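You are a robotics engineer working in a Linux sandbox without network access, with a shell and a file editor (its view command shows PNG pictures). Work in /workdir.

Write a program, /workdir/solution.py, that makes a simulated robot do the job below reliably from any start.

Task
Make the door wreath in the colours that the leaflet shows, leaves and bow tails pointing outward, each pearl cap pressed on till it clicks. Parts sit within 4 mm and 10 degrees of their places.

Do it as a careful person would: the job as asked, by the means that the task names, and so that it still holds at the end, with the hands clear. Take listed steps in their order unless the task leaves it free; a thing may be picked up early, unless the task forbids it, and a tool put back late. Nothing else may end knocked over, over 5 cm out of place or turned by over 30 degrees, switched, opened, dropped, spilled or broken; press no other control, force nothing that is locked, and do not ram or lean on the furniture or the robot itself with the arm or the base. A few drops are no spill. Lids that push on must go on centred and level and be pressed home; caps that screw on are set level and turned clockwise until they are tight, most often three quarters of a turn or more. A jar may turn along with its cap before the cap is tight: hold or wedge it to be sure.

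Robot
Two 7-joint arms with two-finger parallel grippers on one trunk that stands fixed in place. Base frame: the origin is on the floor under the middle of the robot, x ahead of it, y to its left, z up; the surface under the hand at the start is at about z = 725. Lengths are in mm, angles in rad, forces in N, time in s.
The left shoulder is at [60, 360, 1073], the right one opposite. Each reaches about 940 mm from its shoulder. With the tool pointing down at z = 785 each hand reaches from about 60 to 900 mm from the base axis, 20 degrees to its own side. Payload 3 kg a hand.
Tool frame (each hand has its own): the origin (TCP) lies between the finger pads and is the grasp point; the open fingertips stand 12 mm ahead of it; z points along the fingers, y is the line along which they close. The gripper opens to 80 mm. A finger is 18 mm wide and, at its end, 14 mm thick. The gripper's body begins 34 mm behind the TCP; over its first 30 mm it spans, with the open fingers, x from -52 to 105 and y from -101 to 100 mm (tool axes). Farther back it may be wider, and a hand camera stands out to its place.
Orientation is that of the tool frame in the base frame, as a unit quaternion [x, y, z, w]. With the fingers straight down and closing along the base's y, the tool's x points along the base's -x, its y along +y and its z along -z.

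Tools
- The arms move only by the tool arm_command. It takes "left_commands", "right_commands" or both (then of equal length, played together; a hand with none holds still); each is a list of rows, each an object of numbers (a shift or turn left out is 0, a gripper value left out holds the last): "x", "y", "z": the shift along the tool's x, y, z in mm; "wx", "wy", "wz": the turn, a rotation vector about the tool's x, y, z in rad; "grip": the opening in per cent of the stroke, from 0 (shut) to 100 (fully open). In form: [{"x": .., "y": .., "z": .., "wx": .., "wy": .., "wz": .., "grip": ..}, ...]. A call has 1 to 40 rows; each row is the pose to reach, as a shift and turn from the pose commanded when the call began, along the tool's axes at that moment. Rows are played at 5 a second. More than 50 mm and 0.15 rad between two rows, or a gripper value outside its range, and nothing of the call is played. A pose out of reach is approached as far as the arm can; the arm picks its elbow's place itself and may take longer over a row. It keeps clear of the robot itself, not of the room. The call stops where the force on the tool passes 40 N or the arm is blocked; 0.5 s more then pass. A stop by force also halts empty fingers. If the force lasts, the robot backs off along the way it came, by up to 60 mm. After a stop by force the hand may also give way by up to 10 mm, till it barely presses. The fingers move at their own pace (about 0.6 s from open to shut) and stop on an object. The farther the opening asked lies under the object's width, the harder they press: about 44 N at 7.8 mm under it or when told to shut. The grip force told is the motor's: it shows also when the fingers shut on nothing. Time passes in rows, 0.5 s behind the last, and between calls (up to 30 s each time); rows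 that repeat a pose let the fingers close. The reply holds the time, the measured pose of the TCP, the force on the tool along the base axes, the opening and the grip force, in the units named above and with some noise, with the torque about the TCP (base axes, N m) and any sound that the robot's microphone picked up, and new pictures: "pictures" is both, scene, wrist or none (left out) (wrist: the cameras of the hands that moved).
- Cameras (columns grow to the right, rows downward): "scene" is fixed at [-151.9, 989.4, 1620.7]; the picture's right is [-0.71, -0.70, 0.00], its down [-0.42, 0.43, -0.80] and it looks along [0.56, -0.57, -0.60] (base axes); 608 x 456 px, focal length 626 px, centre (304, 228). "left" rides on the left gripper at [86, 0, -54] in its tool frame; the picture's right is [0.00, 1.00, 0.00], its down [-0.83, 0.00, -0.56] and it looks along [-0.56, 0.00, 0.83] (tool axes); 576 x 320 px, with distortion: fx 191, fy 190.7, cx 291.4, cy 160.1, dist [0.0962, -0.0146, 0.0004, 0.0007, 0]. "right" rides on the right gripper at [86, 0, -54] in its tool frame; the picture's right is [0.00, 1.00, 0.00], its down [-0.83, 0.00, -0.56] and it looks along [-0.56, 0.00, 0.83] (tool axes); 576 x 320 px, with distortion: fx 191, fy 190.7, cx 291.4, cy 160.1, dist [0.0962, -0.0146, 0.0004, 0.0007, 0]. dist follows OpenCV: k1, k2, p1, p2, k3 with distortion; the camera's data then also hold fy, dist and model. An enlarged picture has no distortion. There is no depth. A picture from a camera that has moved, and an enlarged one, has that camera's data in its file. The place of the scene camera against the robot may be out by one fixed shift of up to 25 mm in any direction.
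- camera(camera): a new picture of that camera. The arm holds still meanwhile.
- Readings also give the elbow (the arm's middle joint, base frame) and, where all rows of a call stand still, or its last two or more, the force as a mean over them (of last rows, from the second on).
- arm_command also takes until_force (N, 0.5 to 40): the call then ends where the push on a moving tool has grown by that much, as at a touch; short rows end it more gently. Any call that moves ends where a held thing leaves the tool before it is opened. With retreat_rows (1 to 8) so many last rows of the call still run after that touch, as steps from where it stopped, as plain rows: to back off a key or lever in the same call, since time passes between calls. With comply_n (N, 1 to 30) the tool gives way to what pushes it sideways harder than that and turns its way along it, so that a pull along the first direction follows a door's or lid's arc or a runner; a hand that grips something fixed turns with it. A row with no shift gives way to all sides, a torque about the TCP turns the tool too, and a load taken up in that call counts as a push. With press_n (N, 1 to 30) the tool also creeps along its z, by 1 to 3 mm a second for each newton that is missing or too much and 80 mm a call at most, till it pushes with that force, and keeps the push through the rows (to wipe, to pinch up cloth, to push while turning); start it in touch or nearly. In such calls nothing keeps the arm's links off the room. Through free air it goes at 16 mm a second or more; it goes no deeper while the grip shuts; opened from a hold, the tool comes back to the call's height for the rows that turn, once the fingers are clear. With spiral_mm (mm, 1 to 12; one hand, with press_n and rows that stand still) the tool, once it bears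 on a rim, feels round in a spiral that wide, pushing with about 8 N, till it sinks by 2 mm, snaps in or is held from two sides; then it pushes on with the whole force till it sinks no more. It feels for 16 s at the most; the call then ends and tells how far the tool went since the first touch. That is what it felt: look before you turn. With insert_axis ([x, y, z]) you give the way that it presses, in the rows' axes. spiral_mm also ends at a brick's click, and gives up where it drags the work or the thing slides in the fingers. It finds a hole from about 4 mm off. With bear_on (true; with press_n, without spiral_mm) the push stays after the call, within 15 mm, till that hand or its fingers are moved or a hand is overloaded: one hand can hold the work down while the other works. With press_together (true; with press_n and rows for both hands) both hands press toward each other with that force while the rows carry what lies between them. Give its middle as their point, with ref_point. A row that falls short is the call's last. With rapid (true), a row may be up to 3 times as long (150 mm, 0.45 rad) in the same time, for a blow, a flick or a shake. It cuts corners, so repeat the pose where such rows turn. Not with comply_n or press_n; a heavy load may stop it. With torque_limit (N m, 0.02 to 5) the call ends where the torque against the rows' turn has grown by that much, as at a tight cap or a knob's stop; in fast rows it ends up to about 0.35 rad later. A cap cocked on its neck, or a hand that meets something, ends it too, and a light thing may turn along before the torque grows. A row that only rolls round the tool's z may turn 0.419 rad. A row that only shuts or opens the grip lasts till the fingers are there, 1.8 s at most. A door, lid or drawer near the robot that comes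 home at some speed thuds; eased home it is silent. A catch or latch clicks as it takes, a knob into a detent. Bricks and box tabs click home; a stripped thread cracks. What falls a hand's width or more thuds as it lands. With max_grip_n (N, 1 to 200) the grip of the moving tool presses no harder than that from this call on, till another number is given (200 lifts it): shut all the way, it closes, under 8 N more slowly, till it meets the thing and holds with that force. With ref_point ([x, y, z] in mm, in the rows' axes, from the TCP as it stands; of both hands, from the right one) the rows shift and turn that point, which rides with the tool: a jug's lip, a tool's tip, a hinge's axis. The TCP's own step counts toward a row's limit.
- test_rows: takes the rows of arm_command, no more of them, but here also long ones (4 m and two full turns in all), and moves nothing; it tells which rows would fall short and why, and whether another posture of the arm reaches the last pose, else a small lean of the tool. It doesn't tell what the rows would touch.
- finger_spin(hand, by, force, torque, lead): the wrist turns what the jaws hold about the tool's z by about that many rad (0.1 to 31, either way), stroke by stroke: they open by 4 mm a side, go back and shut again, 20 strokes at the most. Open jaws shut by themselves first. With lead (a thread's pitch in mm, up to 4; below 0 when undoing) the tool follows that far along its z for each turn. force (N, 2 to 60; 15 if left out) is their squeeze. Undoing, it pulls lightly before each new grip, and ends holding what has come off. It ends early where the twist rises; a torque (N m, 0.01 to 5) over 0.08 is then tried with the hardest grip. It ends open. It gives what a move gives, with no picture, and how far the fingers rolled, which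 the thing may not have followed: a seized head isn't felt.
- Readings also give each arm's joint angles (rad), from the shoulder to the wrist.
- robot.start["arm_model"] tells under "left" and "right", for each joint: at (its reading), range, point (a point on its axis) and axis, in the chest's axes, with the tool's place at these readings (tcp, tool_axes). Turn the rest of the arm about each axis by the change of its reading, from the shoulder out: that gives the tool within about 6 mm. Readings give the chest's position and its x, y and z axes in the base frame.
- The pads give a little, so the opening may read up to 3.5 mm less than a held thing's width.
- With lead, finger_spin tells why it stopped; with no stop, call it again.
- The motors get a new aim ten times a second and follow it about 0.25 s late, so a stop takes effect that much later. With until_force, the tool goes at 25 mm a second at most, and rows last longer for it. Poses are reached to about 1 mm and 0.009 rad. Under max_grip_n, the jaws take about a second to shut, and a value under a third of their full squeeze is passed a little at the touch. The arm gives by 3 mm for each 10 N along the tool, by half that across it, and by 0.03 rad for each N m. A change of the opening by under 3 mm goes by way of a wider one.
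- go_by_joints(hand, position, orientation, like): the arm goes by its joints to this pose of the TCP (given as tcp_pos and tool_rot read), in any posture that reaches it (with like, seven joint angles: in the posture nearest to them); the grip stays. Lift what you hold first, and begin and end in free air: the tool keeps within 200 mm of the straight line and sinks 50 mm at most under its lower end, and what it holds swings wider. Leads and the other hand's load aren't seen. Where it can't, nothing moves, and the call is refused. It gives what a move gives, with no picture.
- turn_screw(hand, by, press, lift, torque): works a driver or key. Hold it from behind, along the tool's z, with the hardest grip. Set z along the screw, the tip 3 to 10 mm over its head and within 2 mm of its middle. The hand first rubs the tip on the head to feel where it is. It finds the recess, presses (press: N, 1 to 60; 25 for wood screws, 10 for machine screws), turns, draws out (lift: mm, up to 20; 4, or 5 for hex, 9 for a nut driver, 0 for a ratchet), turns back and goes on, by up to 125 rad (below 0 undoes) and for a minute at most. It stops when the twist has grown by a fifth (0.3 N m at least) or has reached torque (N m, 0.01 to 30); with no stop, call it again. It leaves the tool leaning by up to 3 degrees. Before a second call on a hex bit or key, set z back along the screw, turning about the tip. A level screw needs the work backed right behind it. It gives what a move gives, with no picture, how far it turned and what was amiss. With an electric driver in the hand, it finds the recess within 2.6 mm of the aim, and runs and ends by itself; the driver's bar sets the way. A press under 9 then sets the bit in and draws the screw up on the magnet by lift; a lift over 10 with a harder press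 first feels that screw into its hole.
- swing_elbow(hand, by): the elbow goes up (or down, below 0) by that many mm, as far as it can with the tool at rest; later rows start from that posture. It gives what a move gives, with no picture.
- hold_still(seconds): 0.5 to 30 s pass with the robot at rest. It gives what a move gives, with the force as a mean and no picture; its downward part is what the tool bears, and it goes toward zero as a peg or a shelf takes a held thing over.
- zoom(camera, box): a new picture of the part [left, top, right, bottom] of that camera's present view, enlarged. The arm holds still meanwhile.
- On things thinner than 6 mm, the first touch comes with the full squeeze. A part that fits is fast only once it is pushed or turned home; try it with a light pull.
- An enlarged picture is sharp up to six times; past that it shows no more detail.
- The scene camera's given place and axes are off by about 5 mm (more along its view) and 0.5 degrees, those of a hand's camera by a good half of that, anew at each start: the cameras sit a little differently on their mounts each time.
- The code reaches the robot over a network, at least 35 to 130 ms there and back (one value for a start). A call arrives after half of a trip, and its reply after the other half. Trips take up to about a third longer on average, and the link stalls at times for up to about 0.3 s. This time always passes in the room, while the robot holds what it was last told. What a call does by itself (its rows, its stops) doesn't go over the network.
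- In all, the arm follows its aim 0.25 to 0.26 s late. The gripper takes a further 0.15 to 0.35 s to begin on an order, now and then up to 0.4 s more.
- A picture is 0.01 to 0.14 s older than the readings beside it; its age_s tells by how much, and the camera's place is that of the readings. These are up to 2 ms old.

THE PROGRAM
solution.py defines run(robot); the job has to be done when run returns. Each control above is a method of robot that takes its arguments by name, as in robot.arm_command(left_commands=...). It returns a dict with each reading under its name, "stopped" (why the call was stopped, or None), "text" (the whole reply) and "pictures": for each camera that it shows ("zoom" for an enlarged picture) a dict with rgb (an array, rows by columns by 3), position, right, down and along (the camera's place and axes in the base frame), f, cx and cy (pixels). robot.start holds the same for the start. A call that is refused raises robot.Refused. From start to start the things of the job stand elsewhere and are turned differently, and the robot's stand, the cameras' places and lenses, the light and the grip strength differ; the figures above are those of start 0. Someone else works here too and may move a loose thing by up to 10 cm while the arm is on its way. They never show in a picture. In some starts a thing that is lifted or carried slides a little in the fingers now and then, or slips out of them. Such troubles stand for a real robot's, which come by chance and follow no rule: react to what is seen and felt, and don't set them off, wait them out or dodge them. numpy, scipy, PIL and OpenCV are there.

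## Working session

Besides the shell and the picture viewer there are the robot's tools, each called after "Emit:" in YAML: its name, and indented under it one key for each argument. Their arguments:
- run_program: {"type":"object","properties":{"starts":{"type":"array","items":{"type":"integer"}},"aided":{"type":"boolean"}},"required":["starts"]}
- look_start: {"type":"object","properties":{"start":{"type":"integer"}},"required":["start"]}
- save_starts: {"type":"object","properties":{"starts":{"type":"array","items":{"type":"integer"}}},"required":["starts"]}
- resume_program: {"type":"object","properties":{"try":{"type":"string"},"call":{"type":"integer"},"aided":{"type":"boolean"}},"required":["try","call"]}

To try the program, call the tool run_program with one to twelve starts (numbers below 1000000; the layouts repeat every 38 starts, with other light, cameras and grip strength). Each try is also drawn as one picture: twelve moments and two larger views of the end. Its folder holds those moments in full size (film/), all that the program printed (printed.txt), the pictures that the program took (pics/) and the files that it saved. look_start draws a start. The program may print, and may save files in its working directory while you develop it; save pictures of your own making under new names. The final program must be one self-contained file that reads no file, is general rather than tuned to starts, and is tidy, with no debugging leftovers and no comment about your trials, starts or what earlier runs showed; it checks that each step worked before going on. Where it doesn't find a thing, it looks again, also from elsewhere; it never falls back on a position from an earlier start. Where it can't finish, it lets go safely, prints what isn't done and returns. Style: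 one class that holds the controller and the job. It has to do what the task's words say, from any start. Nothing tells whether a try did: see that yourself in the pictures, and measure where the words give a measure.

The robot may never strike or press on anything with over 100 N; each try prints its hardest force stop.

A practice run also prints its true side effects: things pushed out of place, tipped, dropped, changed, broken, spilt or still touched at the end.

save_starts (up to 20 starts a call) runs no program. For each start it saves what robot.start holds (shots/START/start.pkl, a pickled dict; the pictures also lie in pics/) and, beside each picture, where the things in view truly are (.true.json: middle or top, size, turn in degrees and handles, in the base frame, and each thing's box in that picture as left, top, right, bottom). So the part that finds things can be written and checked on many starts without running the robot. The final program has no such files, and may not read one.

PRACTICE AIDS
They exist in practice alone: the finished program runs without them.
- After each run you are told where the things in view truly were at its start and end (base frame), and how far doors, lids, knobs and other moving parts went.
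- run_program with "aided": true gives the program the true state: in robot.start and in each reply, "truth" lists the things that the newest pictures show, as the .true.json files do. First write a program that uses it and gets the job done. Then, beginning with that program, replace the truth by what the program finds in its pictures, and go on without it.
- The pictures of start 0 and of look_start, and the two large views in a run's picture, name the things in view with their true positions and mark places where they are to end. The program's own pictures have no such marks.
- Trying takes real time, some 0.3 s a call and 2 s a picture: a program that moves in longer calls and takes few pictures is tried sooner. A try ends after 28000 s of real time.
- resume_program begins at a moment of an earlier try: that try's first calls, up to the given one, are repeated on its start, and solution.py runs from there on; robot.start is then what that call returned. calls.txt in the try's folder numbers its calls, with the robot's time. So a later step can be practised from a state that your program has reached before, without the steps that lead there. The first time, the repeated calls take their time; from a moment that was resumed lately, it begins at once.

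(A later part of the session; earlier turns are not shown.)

```bash
cd /workdir && cat dev/trace.py dev/sm.py dev/ov.py dev/off.py dev/ed.py dev/build.py; ls runs runs/012_start13
```

```text
# ---- development trace ----
import pickle, time, os, sys, traceback
np.set_printoptions(suppress=True, precision=1, linewidth=220)
_T = open('trace.txt', 'w'); _S = Record(n=0, truth=[], k=0, t0=time.process_time()); os.makedirs('fits', exist_ok=True)
def _t(*a): print(*a, file=_T, flush=True)
def _p(T): return '%s y%.0f t%.0f' % (T[:3, 3], np.degrees(np.arctan2(T[1, 0], T[0, 0])), np.degrees(np.arccos(np.clip(T[2, 2], -1, 1))))
def _d(a, b): o = offset(a, b); return np.r_[o[:3], np.degrees(o[3:])]
def _wrap(name):
    def deco(f):
        old = getattr(WreathMaker, name); setattr(WreathMaker, name, lambda self, *a, **k: f(old, self, *a, **k))
    return deco
@_wrap('call')
def _(old, self, name, **k):
    _S.n += 1
    try: r = old(self, name, **k)
    except Exception as e: _t(' ', _S.n, name, 'REFUSED', e); raise
    if 'truth' in r and r['truth']: _S.truth = r['truth']
    h = k.get('hand') or ('left' if 'left_commands' in k else 'right' if 'right_commands' in k else None)
    heard = [l for l in r['text'].splitlines() if 'heard' in l]
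    if name == 'arm_command' or r['stopped'] or heard or (h and self.holds(h)):
        who = [f.name for f in traceback.extract_stack() if f.name not in ('<lambda>', '_', 'call')][-2:]
        if h: _t('  #%d' % _S.n, '/'.join(who), h[0], self.tool(h)[:3, 3], 'F', np.array(r[h + '_contact_force']), 'w', self.opening(h), r['stopped'] or '', *heard)
        else: _t('  #%d' % _S.n, name, *heard)
    return r
def _overlay(self, views, bodies, pose, tag):
    ims = []
    for v in views[-3:]:
        im = v.rgb.copy(); e = self.edges(v, [(place(pose, p), c) for p, c in bodies], 1.5)
        for p, f, g in zip(self.project(v, e.points)[0], e.found, e.gaps): cv2.circle(im, tuple(int(round(x)) for x in p), 1, (0, 255, 255) if f and abs(g) < .7 else (255, 0, 255), -1)
        ims.append(im)
    _S.k += 1; cv2.imwrite('fits/%03d_%s.jpg' % (_S.k, tag), np.hstack(ims)[:, :, ::-1])
def _dump(self, views, **k):
    vs = [Record(**{**{a: b for a, b in vars(v).items() if a not in ('scores', 'rgb', 'hidden')}, 'png': cv2.imencode('.png', v.rgb)[1], 'hid': np.packbits(v.hidden)}) for v in views]
    pickle.dump(dict(views=vs, wb=self.white_balance, me=self.mount_errors, ring=self.ring, **k), open('fits/%03d.pkl' % _S.k, 'wb'))
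def _truth(colour, pose):
    pts = FORMS[colour].corners; mid = place(pose, ((pts.min(0) + pts.max(0)) / 2)[None])[0]
    ts = [t for t in _S.truth if np.linalg.norm(mid - t['centre']) < 15]
    return ' truth-fit %s y%s t%s' % (ts[0]['centre'] - mid, ts[0]['yaw'], ts[0]['tilt']) if ts else ''
@_wrap('align')
def _(old, self, views, bodies, pose, spread, reach=5.0):
    r = old(self, views, bodies, pose, spread, reach); who = sys._getframe(2).f_code.co_name
    if who not in ('fit_part', '<listcomp>'):
        _overlay(self, views, bodies, r[0], who); _dump(self, views, bodies=bodies, pose=pose, spread=spread, reach=reach)
        _t('  fit', _S.k, who, 'q%.2f' % r[1], _d(pose, r[0]), _truth(bodies[0][1], r[0] @ self.held.pose if who == 'measure_held' else r[0]) if who != 'follow_ring' else '')
    return r
@_wrap('fit_part')
def _(old, self, views, colour, point):
    r = old(self, views, colour, point); _overlay(self, views, self.bodies(colour), shift(*point) if r[0] is None else r[0], 'locate'); _dump(self, views, colour=colour, point=point)
    _t('  fit', _S.k, 'locate', colour, point, 'q%.2f' % r[1], *(() if r[0] is None else (_p(r[0]), 'low %.1f' % place(r[0], FORMS[colour].corners)[:, 2].min(), _truth(colour, r[0]))))
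    return r
@_wrap('plan')
def _(old, self, part, places):
    r = old(self, part, places)
    if r is None or r.place is None or r.cost > 3: pickle.dump({k: v for k, v in vars(self).items() if k in ('ring', 'loose', 'places', 'boards', 'surroundings', 'tabletop', 'leaflet', 'wall') and k != 'loose'} | dict(loose=[Record(**{a: b for a, b in vars(p).items() if a not in ('views', 'form')}, me=p is part) for p in self.loose]), open('fits/%03d_plan.pkl' % _S.k, 'wb'))
    _t('PLAN', '#%d' % _S.n, part.colour, 'NONE' if r is None else '%s to %s cost %.1f w %.0f tilt %.0f/%.0f grasp %s target %s' % (r.hand, r.place.step if r.place else 'RELAY', r.cost, r.width, tilt(part.pose @ r.grasp), tilt(r.target @ r.grasp), _p(r.grasp), _p(r.target)))
    return r
@_wrap('take_stock')
def _(old, self):
    old(self); _t('STOCK #%d' % _S.n, _p(self.ring), 'leaflet', _p(self.leaflet), 'wall', None if self.wall is None else _p(self.wall), [sum(p.colour == c for p in self.loose) for c in KINDS], *[self.mount_errors[h] * [1, 1, 1, 57, 57, 57] for h in HANDS])
    _S.k += 1; _dump(self, self.overviews, places=self.places, leaflet=self.leaflet, wall=self.wall)
    im = np.repeat(np.clip((self.map_heights() - TABLE) * 5, 0, 255).astype(np.uint8)[..., None], 3, 2); cv2.imwrite('fits/%03d_map.png' % _S.k, im[::-1, ::-1])
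@_wrap('attempt')
def _(old, self, name, action, *a):
    def act():
        try: return action()
        except Exception as e: _t('TROUBLE #%d' % _S.n, name, e, [f.name for f in traceback.extract_tb(e.__traceback__) if f.name not in ('<lambda>', '_', 'act')]); raise
    r = old(self, name, act, *a); _t('-- #%d' % _S.n, name, r, 'clock %.0f cpu %.0f' % (self.readings['clock'], time.process_time() - _S.t0)); return r
import sys,re
def summary(d,short=False):
    out=[];cur=''
    for l in open(d+'/trace.txt'):
        l=l.rstrip()
        if l.startswith('STOCK'): cur+=' SURVEY'
        elif l.startswith('PLAN'):
            m=re.match(r'PLAN (#\d+) (\w+) (\w)\w+ to (\S+) cost (\S+) w (\d+) tilt (\S+)',l);cur+=' %s %s%s c%s t%s'%m.group(1,3,4,5,7) if m else ' NONE'
        elif l.startswith('  fit'):
            m=re.match(r'  fit (\d+) (\w+).* q(\d\.\d\d)',l);k={'locate':'L','pick':'P','measure_held':'H','follow_ring':'R','confirm':'C'}.get(m[2],m[2])
            v=re.search(r'q\d\.\d\d \[([^\]]*)\]',l);big=v and k in'HRC' and max(abs(float(x)) for x in v[1].split()[:3])
            if float(m[3])<.7 or big and big>1.5: cur+=' %s%s:%s'%(k,m[1],m[3][1:])+('/%.1f'%big if big and big>1.5 else '')
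            elif k=='H': cur+=' H'
        elif l.startswith('TROUBLE'): cur+=' !'+l[8:].split(' [')[0][:60]
        elif 'heard' in l: cur+=' <%s>'%l.split('heard')[-1][2:22]
        elif l.startswith('--'):
            m=re.match(r'-- #\d+ (\w+) .*(True|False)',l);out.append(m[1][:3]+cur);cur=''
    return out
if __name__=='__main__':
    for d in sys.argv[1:]: print(d);print('\n'.join(' '+l for l in summary(d)))
import sys,glob,cv2,numpy as np
# ov.py run:12,13 run:4 ...
ims=[]
for a in sys.argv[1:]:
    r,ks=a.split(':');r=r.replace('/','_start')
    for k in ks.split(','):
        f=glob.glob('/workdir/runs/%s/fits/%03d_*.jpg'%(r,int(k)))[0];im=cv2.imread(f)
        for i in range(0,im.shape[1],576):
            s=im[:,i:i+576].copy();cv2.putText(s,r[4:].replace('start','s')+' '+f.split('/')[-1][:-4],(4,16),0,.55,(0,255,255),1);ims.append(s)
while len(ims)%3: ims.append(ims[0]*0)
cv2.imwrite('/workdir/dev/m1.png',np.vstack([np.hstack(ims[i:i+3]) for i in range(0,len(ims),3)]))
import sys,pickle,glob,time,types
import numpy as np,cv2
sys.path.insert(0,'/workdir/dev')
from build import source
np.set_printoptions(suppress=True,precision=2,linewidth=200)
S=types.ModuleType('S');exec(compile(source(),'/workdir/solution.py','exec'),S.__dict__)
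START=pickle.load(open('/workdir/shots/0/start.pkl','rb'))
def blank(): return S.WreathMaker(types.SimpleNamespace(start=START))
def load(f):
    L=pickle.load(open(f,'rb'));w=blank()
    for v in L: v.hidden=w.cover(v)
    w.overviews=[v for v in L if v.tag=='survey'];w.balance_colours();w.ring,w.mount_errors=pickle.load(open(f[:-7]+'cal.pkl','rb'));w.draw_layers();w.find_backdrop()
    return w,L
def show(w,v,bodies,reach=1.5):
    im=v.rgb.copy();e=w.edges(v,bodies,reach)
    for p,f,g in zip(w.project(v,e.points)[0],e.found,e.gaps): cv2.circle(im,tuple(int(round(x)) for x in p),1,(0,255,255) if f and abs(g)<.7 else (255,0,255),-1)
    return im
def save(ims,cols,name='dev/m1.png',k=1):
    ims=[cv2.resize(i,(int(576*k),int(320*k)),interpolation=cv2.INTER_AREA) if k else i for i in ims]
    while len(ims)%cols: ims.append(ims[0]*0)
    cv2.imwrite(name,np.vstack([np.hstack(ims[i:i+cols]) for i in range(0,len(ims),cols)])[:,:,::-1])
def yaw(T): return round(float(np.degrees(np.arctan2(T[1,0],T[0,0]))),2)
FILES=sorted(glob.glob('runs/01[01]_*/log.pkl'))
def sub(p,*pairs):
    p='/workdir/dev/src/'+p+'.py';s=open(p).read()
    for a,b in zip(pairs[::2],pairs[1::2]):
        assert a in s,a
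        s=s.replace(a,b)
    open(p,'w').write(s)
def between(p,a,b,new):
    p='/workdir/dev/src/'+p+'.py';s=open(p).read();i=s.index(a);j=s.index(b,i) if b else len(s)
    open(p,'w').write(s[:i]+new+s[j:])
import sys
def source(): return ''.join(open(f'/workdir/dev/src/{n}.py').read()+('\n' if n[0] in 'bcd' else '') for n in('a_head','a_init','b_motion','c_vision','d_plan','e_job'))
if __name__=='__main__':
    s=source()
    if len(sys.argv)>1: s+=open('/workdir/dev/trace.py').read()
    open('/workdir/solution.py','w').write(s);compile(s,'s','exec');print(len(s.splitlines()),'lines')
runs:
003_start1
004_start3
005_start13
006_start13
007_start13
008_start13
009_start13
010_start1
010_start11
010_start19
010_start20
010_start23
010_start27
010_start30
010_start32
010_start34
010_start35
010_start5
010_start9
011_start1
011_start11
011_start19
011_start27
011_start30
011_start34
011_start35
011_start9
012_start0
012_start13
012_start22
012_start7

runs/012_start13:
calls.txt
film
film.png
fits
pics
printed.txt
solution.py
trace.txt
```

```bash
cd /workdir && python dev/sm.py runs/012_start13 | cut -c1-400 | head -120
```

```text
runs/012_start13
 get SURVEY SURVEY
 gre #100 lRELAY c12.1 t35/54
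 gre #121 lRELAY c12.9 t25/53
 gre #142 rRELAY c10.8 t35/53
 gre #163 l-1 c0.3 t17/5 !#171 green leaf it slipped out of the fingers
 gre SURVEY #223 l-1 c0.3 t17/5 H H C23:.97/1.6
 gre #263 rRELAY c16.7 t10/48 !#270 green leaf the fingers met something on the way in
 gre #277 l-5 c0.4 t18/5 H C32:.98/1.7
 gre #310 r3 c1.5 t28/5 H C38:.97/1.9
 gre #340 r1 c0.7 t18/5 !#343 green leaf the right arm was stopped: stopped (right ha
 gre #351 rRELAY c28.2 t10/29
 gre #370 lRELAY c18.1 t45/47
 gre #391 r1 c0.3 t17/5 H R50:.52 H R52:.53
 gre #430 rRELAY c20.0 t25/46 P56:.68 !#439 green leaf the grip is 48 mm wide
 gre #439 r5 c4.2 t33/10 !#440 green leaf no clear way for the right arm
 gre #447 lRELAY c11.6 t35/54 !#460 green leaf it slipped out of the fingers
 gre SURVEY #512 l5 c0.4 t17/5 H
 gre #545 r-3 c0.7 t18/5 !#548 green leaf the right arm was stopped: stopped (right ha
 gre #548 r-3 c4.2 t33/10 !#549 green leaf no clear way for the right arm
 gre #549 rRELAY c3.9 t27/27 !#551 green leaf the right arm was stopped: stopped (right ha
 gre #551 rRELAY c5.3 t10/10 !#553 green leaf the right arm was stopped: stopped (right ha
 gre #553 r-3 c6.9 t3/20 !#555 green leaf the right arm was stopped: stopped (right ha
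 gre #555 rRELAY c8.1 t47/47
 gre #577 r-3 c0.4 t18/5 H
 pin #610 r2 c0.1 t1/0 H R80:.59 H R82:.64
 pin #649 l-2 c0.1 t1/0 H87:.66 R88:.74/2.7 H H H H H C99:.86/6.1 !#707 pink blossom it doesn't sit in its place
 pin #713 r-2 c0.1 t2/0 H R104:.64/5.4
 yel #744 l-4 c0.1 t1/0 H R110:.59
 yel #775 l4 c0.2 t1/0 H R116:.67
 pur #806 l-6 c0.1 t1/0 H R122:.64
 pur #837 l6 c0.8 t1/0 H
 whi #867 l6 c0.3 t5/5 H133:.52 H134:.61/3.3 R135:.69 !#880 white pearl it found no way there; nothing moved
 whi #891 r-2 c0.2 t0/0 H R140:.53 <snap>
 whi #926 r2 c0.2 t0/0 H R146:.67 <snap>
 whi #961 l-4 c0.2 t0/0 H R152:.50 <snap>
 whi #993 l-6 c0.2 t0/0 !#1001 white pearl the left arm was stopped: stopped (left ha
 whi SURVEY #1054 l6 c0.3 t5/5 H161:.54 H162:.72/2.6 !#1067 white pearl it found no way there; nothing moved
 whi #1078 l-6 c0.2 t0/0 H167:.82/2.6 R168:.67
 whi #1119 l6 c0.2 t0/0 H R174:.62 <snap>
 whi #1157 l4 c3.6 t20/20 H179:.20 H180:.03 H181:.44 !#1168 white pearl it can't be made out in the fingers
 whi #1179 l4 c4.3 t30/30 H <snap>
 red L188:.62 #1213 r0 c0.1 t2/0 P189:.62 H R192:.56 H R194:.60
 cle
```

```bash
cd /workdir && grep -n "stopped\|REFUSED\|blocked" runs/012_start13/trace.txt | grep -v "until_force\|push on" | cut -c1-420 | head -30; grep -n "STOCK" runs/012_start13/trace.txt | cut -c1-300; cat runs/012_start13/printed.txt | tail -40 | cut -c1-300
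```

```text
15:  #112 put_down/slide l [452.3  49.1 761.4] F [1.1 0.1 0.5] w 13.0 stopped in row 9 (left hand): the force on the tool changed by as much as was asked; the commanded pose now lies on the row's line, as far along as the tool got
16:  #113 put_down/slide l [452.3  49.  761.4] F [-0.1 -0.9  1. ] w 13.0 stopped in row 2 (left hand): the force on the tool changed by as much as was asked; the commanded pose now lies on the row's line, as far along as the tool got
32:  #134 put_down/slide l [652.5  26.8 762.4] F [ 0.  -0.7  0.7] w 13.6 stopped in row 7 (left hand): the force on the tool changed by as much as was asked; the commanded pose now lies on the row's line, as far along as the tool got
47:  #154 put_down/slide r [438.9 256.3 765.9] F [ 1.8 -0.7  0.8] w 13.0 stopped in row 9 (right hand): the force on the tool changed by as much as was asked; the commanded pose now lies on the row's line, as far along as the tool got
48:  #155 put_down/slide r [438.8 256.3 765.9] F [-0.2  0.1  0.7] w 13.0 stopped in row 4 (right hand): the force on the tool changed by as much as was asked; the commanded pose now lies on the row's line, as far along as the tool got
59:  #171 pick/slide l [ 451.6 -105.7  794.3] F [-0.8 -0.2  0. ] w 0.0 stopped in row 8 (left hand): the held thing left the tool; the commanded pose is now the measured one
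75:  #238 insert/slide l [553.8  74.3 773.9] F [ 0.3  0.4 -0.2] w 13.5 stopped in row 11 (left hand): the force on the tool changed by as much as was asked; the commanded pose now lies on the row's line, as far along as the tool got
97:  #269 pick/slide r [ 625.1 -255.4  769.5] F [-0.4  0.1  1.2] w 53.3 stopped in row 9 (right hand): the force on the tool changed by as much as was asked; the commanded pose now lies on the row's line, as far along as the tool got
152:  #343 travel/swing r [ 642.5 -375.2  799.5] F [-0.6  0.6 -0.3] w 26.3 stopped (right hand): the arm was blocked (forearm on something outside); the commanded pose is now the measured one
153:TROUBLE #343 green leaf the right arm was stopped: stopped (right hand): the arm was blocked (forearm on something outside); the commanded pose is now the measured one ['move_a_part', 'pick', 'travel', 'swing']
165:  #361 put_down/slide r [454.6  46.6 766.3] F [ 0.5 -0.2  0.5] w 4.9 stopped in row 10 (right hand): the force on the tool changed by as much as was asked; the commanded pose now lies on the row's line, as far along as the tool got
166:  #362 put_down/slide r [454.6  46.6 766.3] F [0.2 0.4 0.6] w 4.9 stopped in row 3 (right hand): the force on the tool changed by as much as was asked; the commanded pose now lies on the row's line, as far along as the tool got
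182:  #383 put_down/slide l [468.3  47.4 774.4] F [-0.4  0.4  1.7] w 13.1 stopped in row 7 (left hand): the force on the tool changed by as much as was asked; the commanded pose now lies on the row's line, as far along as the tool got
198:  #406 insert/slide r [553.8 -11.  775.2] F [-0.8 -0.4  0.7] w 13.4 stopped in row 10 (right hand): the force on the tool changed by as much as was asked; the commanded pose now lies on the row's line, as far along as the tool got
241:  #459 put_down/slide l [468.2  23.6 767.5] F [-0.6 -0.8  0.7] w 0.0 stopped in row 9 (left hand): the held thing left the tool; the commanded pose is now the measured one
242:  #460 put_down/slide l [468.1  23.6 767.5] F [-0.5 -0.4  1. ] w 0.0 stopped in row 3 (left hand): the force on the tool changed by as much as was asked; the commanded pose now lies on the row's line, as far along as the tool got
259:  #528 insert/slide l [705.6 -46.  767.3] F [-0.9  0.1 -0.3] w 13.5 stopped in row 15 (left hand): the force on the tool changed by as much as was asked; the commanded pose now lies on the row's line, as far along as the tool got
273:  #548 travel/swing r [ 642.5 -375.8  799.2] F [-0.1 -0.4 -0.7] w 26.3 stopped (right hand): the arm was blocked (forearm on something outside); the commanded pose is now the measured one
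274:TROUBLE #548 green leaf the right arm was stopped: stopped (right hand): the arm was blocked (forearm on something outside); the commanded pose is now the measured one ['move_a_part', 'pick', 'travel', 'swing']
282:  #551 travel/swing r [ 641.5 -375.2  799.9] F [ 0.7  0.2 -0.5] w 26.3 stopped (right hand): the arm was blocked; the commanded pose is now the measured one
283:TROUBLE #551 green leaf the right arm was stopped: stopped (right hand): the arm was blocked; the commanded pose is now the measured one ['move_a_part', 'pick', 'travel', 'swing']
287:  #553 travel/swing r [ 639.5 -375.1  813. ] F [ 0.4 -0.2 -0.1] w 32.0 stopped (right hand): the arm was blocked; the commanded pose is now the measured one
288:TROUBLE #553 green leaf the right arm was stopped: stopped (right hand): the arm was blocked; the commanded pose is now the measured one ['move_a_part', 'pick', 'travel', 'swing']
292:  #555 travel/swing r [ 639.  -373.5  814.2] F [0.7 0.1 0.2] w 26.1 stopped (right hand): the arm was blocked; the commanded pose is now the measured one
293:TROUBLE #555 green leaf the right arm was stopped: stopped (right hand): the arm was blocked; the commanded pose is now the measured one ['move_a_part', 'pick', 'travel', 'swing']
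305:  #568 put_down/slide r [425.1 274.8 750.8] F [0.  0.  0.8] w 13.1 stopped in row 8 (right hand): the force on the tool changed by as much as was asked; the commanded pose now lies on the row's line, as far along as the tool got
346:  #626 insert/slide r [582.8 -47.5 767. ] F [-0.1  0.   0.3] w 50.2 stopped in row 12 (right hand): the force on the tool changed by as much as was asked; the commanded pose now lies on the row's line, as far along as the tool got
373:  #664 insert/slide l [581.2 112.7 762.3] F [ 0.3 -0.3  0.2] w 50.4 stopped in row 12 (left hand): the force on the tool changed by as much as was asked; the commanded pose now lies on the row's line, as far along as the tool got
378:  #671 insert/slide l [581.2 112.9 762.6] F [ 1.3 -0.6  0.5] w 50.4 stopped in row 13 (left hand): the force on the tool changed by as much as was asked; the commanded pose now lies on the row's line, as far along as the tool got
383:  #678 insert/slide l [579.2 114.5 768.7] F [ 0.3 -1.8 -0.1] w 50.4 stopped in row 9 (left hand): the force on the tool changed by as much as was asked; the commanded pose now lies on the row's line, as far along as the tool got
1:STOCK #47 [644.  28. 725.] y90 t0 leaflet [842.  18. 725.] y0 t0 wall [ 500. -604.  725.] y-90 t0 [6, 1, 6, 2, 2, 2] [0. 0. 0. 0. 0. 0.] [0. 0. 0. 0. 0. 0.]
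2:STOCK #90 [643.9  31.  725. ] y90 t0 leaflet [842.  18. 725.] y0 t0 wall [ 500. -604.  725.] y-90 t0 [6, 1, 6, 2, 2, 2] [ 0.6  0.1 -2.7  0.   0.5 -0.2] [ 2.1  1.8 -2.3 -0.  -0.  -0.2]
62:STOCK #217 [643.9  31.  725. ] y90 t0 leaflet [842.  18. 725.] y0 t0 wall [ 500. -604.  725.] y-90 t0 [6, 1, 6, 2, 2, 2] [ 0.6  0.1 -2.7  0.   0.5 -0.2] [ 2.1  1.8 -2.3 -0.  -0.  -0.2]
245:STOCK #506 [644.   31.2 725. ] y90 t0 leaflet [842.  18. 725.] y0 t0 wall [ 500. -604.  725.] y-90 t0 [2, 1, 6, 2, 2, 2] [ 0.6  0.1 -2.7  0.   0.5 -0.2] [ 2.1  1.8 -2.3 -0.  -0.  -0.2]
633:STOCK #1047 [645.5  31.2 725. ] y88 t0 leaflet [842.  18. 725.] y0 t0 wall [ 500. -604.  725.] y-90 t0 [0, 1, 3, 0, 0, 0] [ 0.6  0.1 -2.7  0.   0.5 -0.2] [ 2.1  1.8 -2.3 -0.  -0.  -0.2]
green leaf: it slipped out of the fingers
green leaf: the fingers met something on the way in
green leaf: the right arm was stopped: stopped (right hand): the arm was blocked (forearm on something outside); the commanded pose is now the measured one
green leaf: the grip is 48 mm wide
green leaf: no clear way for the right arm
green leaf: it slipped out of the fingers
green leaf: the right arm was stopped: stopped (right hand): the arm was blocked (forearm on something outside); the commanded pose is now the measured one
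green leaf: no clear way for the right arm
green leaf: the right arm was stopped: stopped (right hand): the arm was blocked; the commanded pose is now the measured one
green leaf: the right arm was stopped: stopped (right hand): the arm was blocked; the commanded pose is now the measured one
green leaf: the right arm was stopped: stopped (right hand): the arm was blocked; the commanded pose is now the measured one
pink blossom: it doesn't sit in its place
white pearl: it found no way there; nothing moved
white pearl: the left arm was stopped: stopped (left hand): the held thing left the tool; the commanded pose is now the measured one
white pearl: it found no way there; nothing moved
white pearl: it can't be made out in the fingers
The wreath is done.
```

```bash
cd /workdir && python dev/sm.py runs/012_start22 | cut -c1-400 | head -120; cat runs/012_start22/printed.txt | tail -60 | cut -c1-300
```

```text
runs/012_start22
 get SURVEY SURVEY
 gre #100 l-5 c0.3 t17/5 H
 gre #134 r5 c0.2 t2/5 H H
 gre #171 l3 c0.4 t18/5 H20:.88/3.4 R21:.64
 gre #206 r-3 c0.6 t13/10 H26:.81/1.8 R27:.49
 gre #237 r-1 c0.3 t17/5 H C34:.69
 gre #272 r1 c0.9 t7/15 H R39:.42 H R41:.42 H R43:.41 H R45:.41
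 pin L47:.68 #330 l2 c2.6 t6/30 P48:.68 P49:.69 !#338 pink blossom the grip is 62 mm wide
 pin #344 r-2 c0.1 t1/0 H
 pin #379 l2 c7.1 t3/30 P57:.69 !#387 pink blossom the left arm was stopped: stopped (left ha
 pin
 pin SURVEY #442 l2 c0.1 t2/0 H H R66:.66 H R68:.66 H R70:.67
 yel #494 l4 c0.1 t0/0 H R76:.74/2.4 H H H H H !#545 yellow blossom it doesn't go in
 yel #556 l4 c0.1 t0/0 H H H R95:.69 H H H !#606 yellow blossom it doesn't go in
 yel #617 l4 c0.1 t0/0 H R106:.70/2.9
 yel #649 l-4 c0.1 t0/0 H R112:.63
 pur #678 l-6 c0.1 t1/0 H R118:.63
 pur #709 l6 c0.1 t2/0 H
 whi #740 r-6 c0.2 t0/0 H <snap>
 whi #775 r6 c0.2 t0/0 !#784 white pearl it slipped out of the fingers
 whi
 whi SURVEY #839 r4 c3.6 t18/30 H139:.31 H140:.43/2.4 H141:.32 !#851 white pearl it can't be made out in the fingers
 whi #864 r6 c0.2 t0/0 H <snap>
 whi #901 l4 c0.2 t0/0 H R152:.61 <snap>
 whi NONE !#933 white pearl no hand can take it
 whi #939 l2 c0.2 t0/0 H R159:.63 <snap>
 whi #971 r-4 c2.1 t22/15 H164:.54 H165:.64/3.0 R166:.55 H167:.52 H168:.03 H169:.56/3.3 R170:.67 H171:.55 H172:.66/3.4 R173:.53 H174:.68 R175:.67 H176:.60 H177:.59/4.5 H178:.28 R179:.66 H R181:.66 !#1023 white pearl it doesn't go in
 whi NONE !#1029 white pearl no hand can take it
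 whi #1036 rRELAY c24.7 t10/40 !#1045 white pearl the grip is 26 mm wide
 whi NONE !#1045 white pearl no hand can take it
 whi NONE !#1052 white pearl no hand can take it
 whi NONE !#1052 white pearl no hand can take it
 whi NONE !#1052 white pearl no hand can take it
 whi NONE !#1052 white pearl no hand can take it
 whi NONE !#1052 white pearl no hand can take it
 whi NONE !#1052 white pearl no hand can take it
 whi NONE !#1052 white pearl no hand can take it
 whi NONE !#1052 white pearl no hand can take it
 whi NONE !#1052 white pearl no hand can take it
 whi NONE !#1052 white pearl no hand can take it
 whi NONE !#1052 white pearl no hand can take it
 whi NONE !#1052 white pearl no hand can take it
 whi NONE !#1052 white pearl no hand can take it
 whi NONE !#1052 white pearl no hand can take it
 red L186:.58 #1059 rRELAY c4.3 t0/0 P187:.63
 red #1077 lRELAY c4.3 t1/0
 red #1096 lRELAY c4.3 t1/0
 red #1114 lRELAY c4.3 t1/0
 red #1132 lRELAY c4.3 t1/0
 red #1150 rRELAY c4.3 t1/0
 red #1169 lRELAY c4.3 t1/0
 red #1188 lRELAY c4.3 t1/0
 red #1206 lRELAY c4.3 t1/0
 red #1224 lRELAY c4.3 t1/0
 red #1242 lRELAY c4.3 t1/0
 cle
pink blossom: the grip is 62 mm wide
pink blossom: the left arm was stopped: stopped (left hand): the held thing left the tool; the commanded pose is now the measured one
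pink blossom: it slipped out of the fingers
yellow blossom: it doesn't go in
yellow blossom: it doesn't go in
white pearl: it slipped out of the fingers
white pearl: the right arm was stopped: stopped (right hand): the held thing left the tool; the commanded pose is now the measured one
white pearl: it can't be made out in the fingers
white pearl: no hand can take it
white pearl: it doesn't go in
white pearl: no hand can take it
white pearl: the grip is 26 mm wide
white pearl: no hand can take it
white pearl: no hand can take it
white pearl: no hand can take it
white pearl: no hand can take it
white pearl: no hand can take it
white pearl: no hand can take it
white pearl: no hand can take it
white pearl: no hand can take it
white pearl: no hand can take it
white pearl: no hand can take it
white pearl: no hand can take it
white pearl: no hand can take it
white pearl: no hand can take it
white pearl: no hand can take it
white pearl: no hand can take it
Not done: white pearl, white pearl, red bow
```

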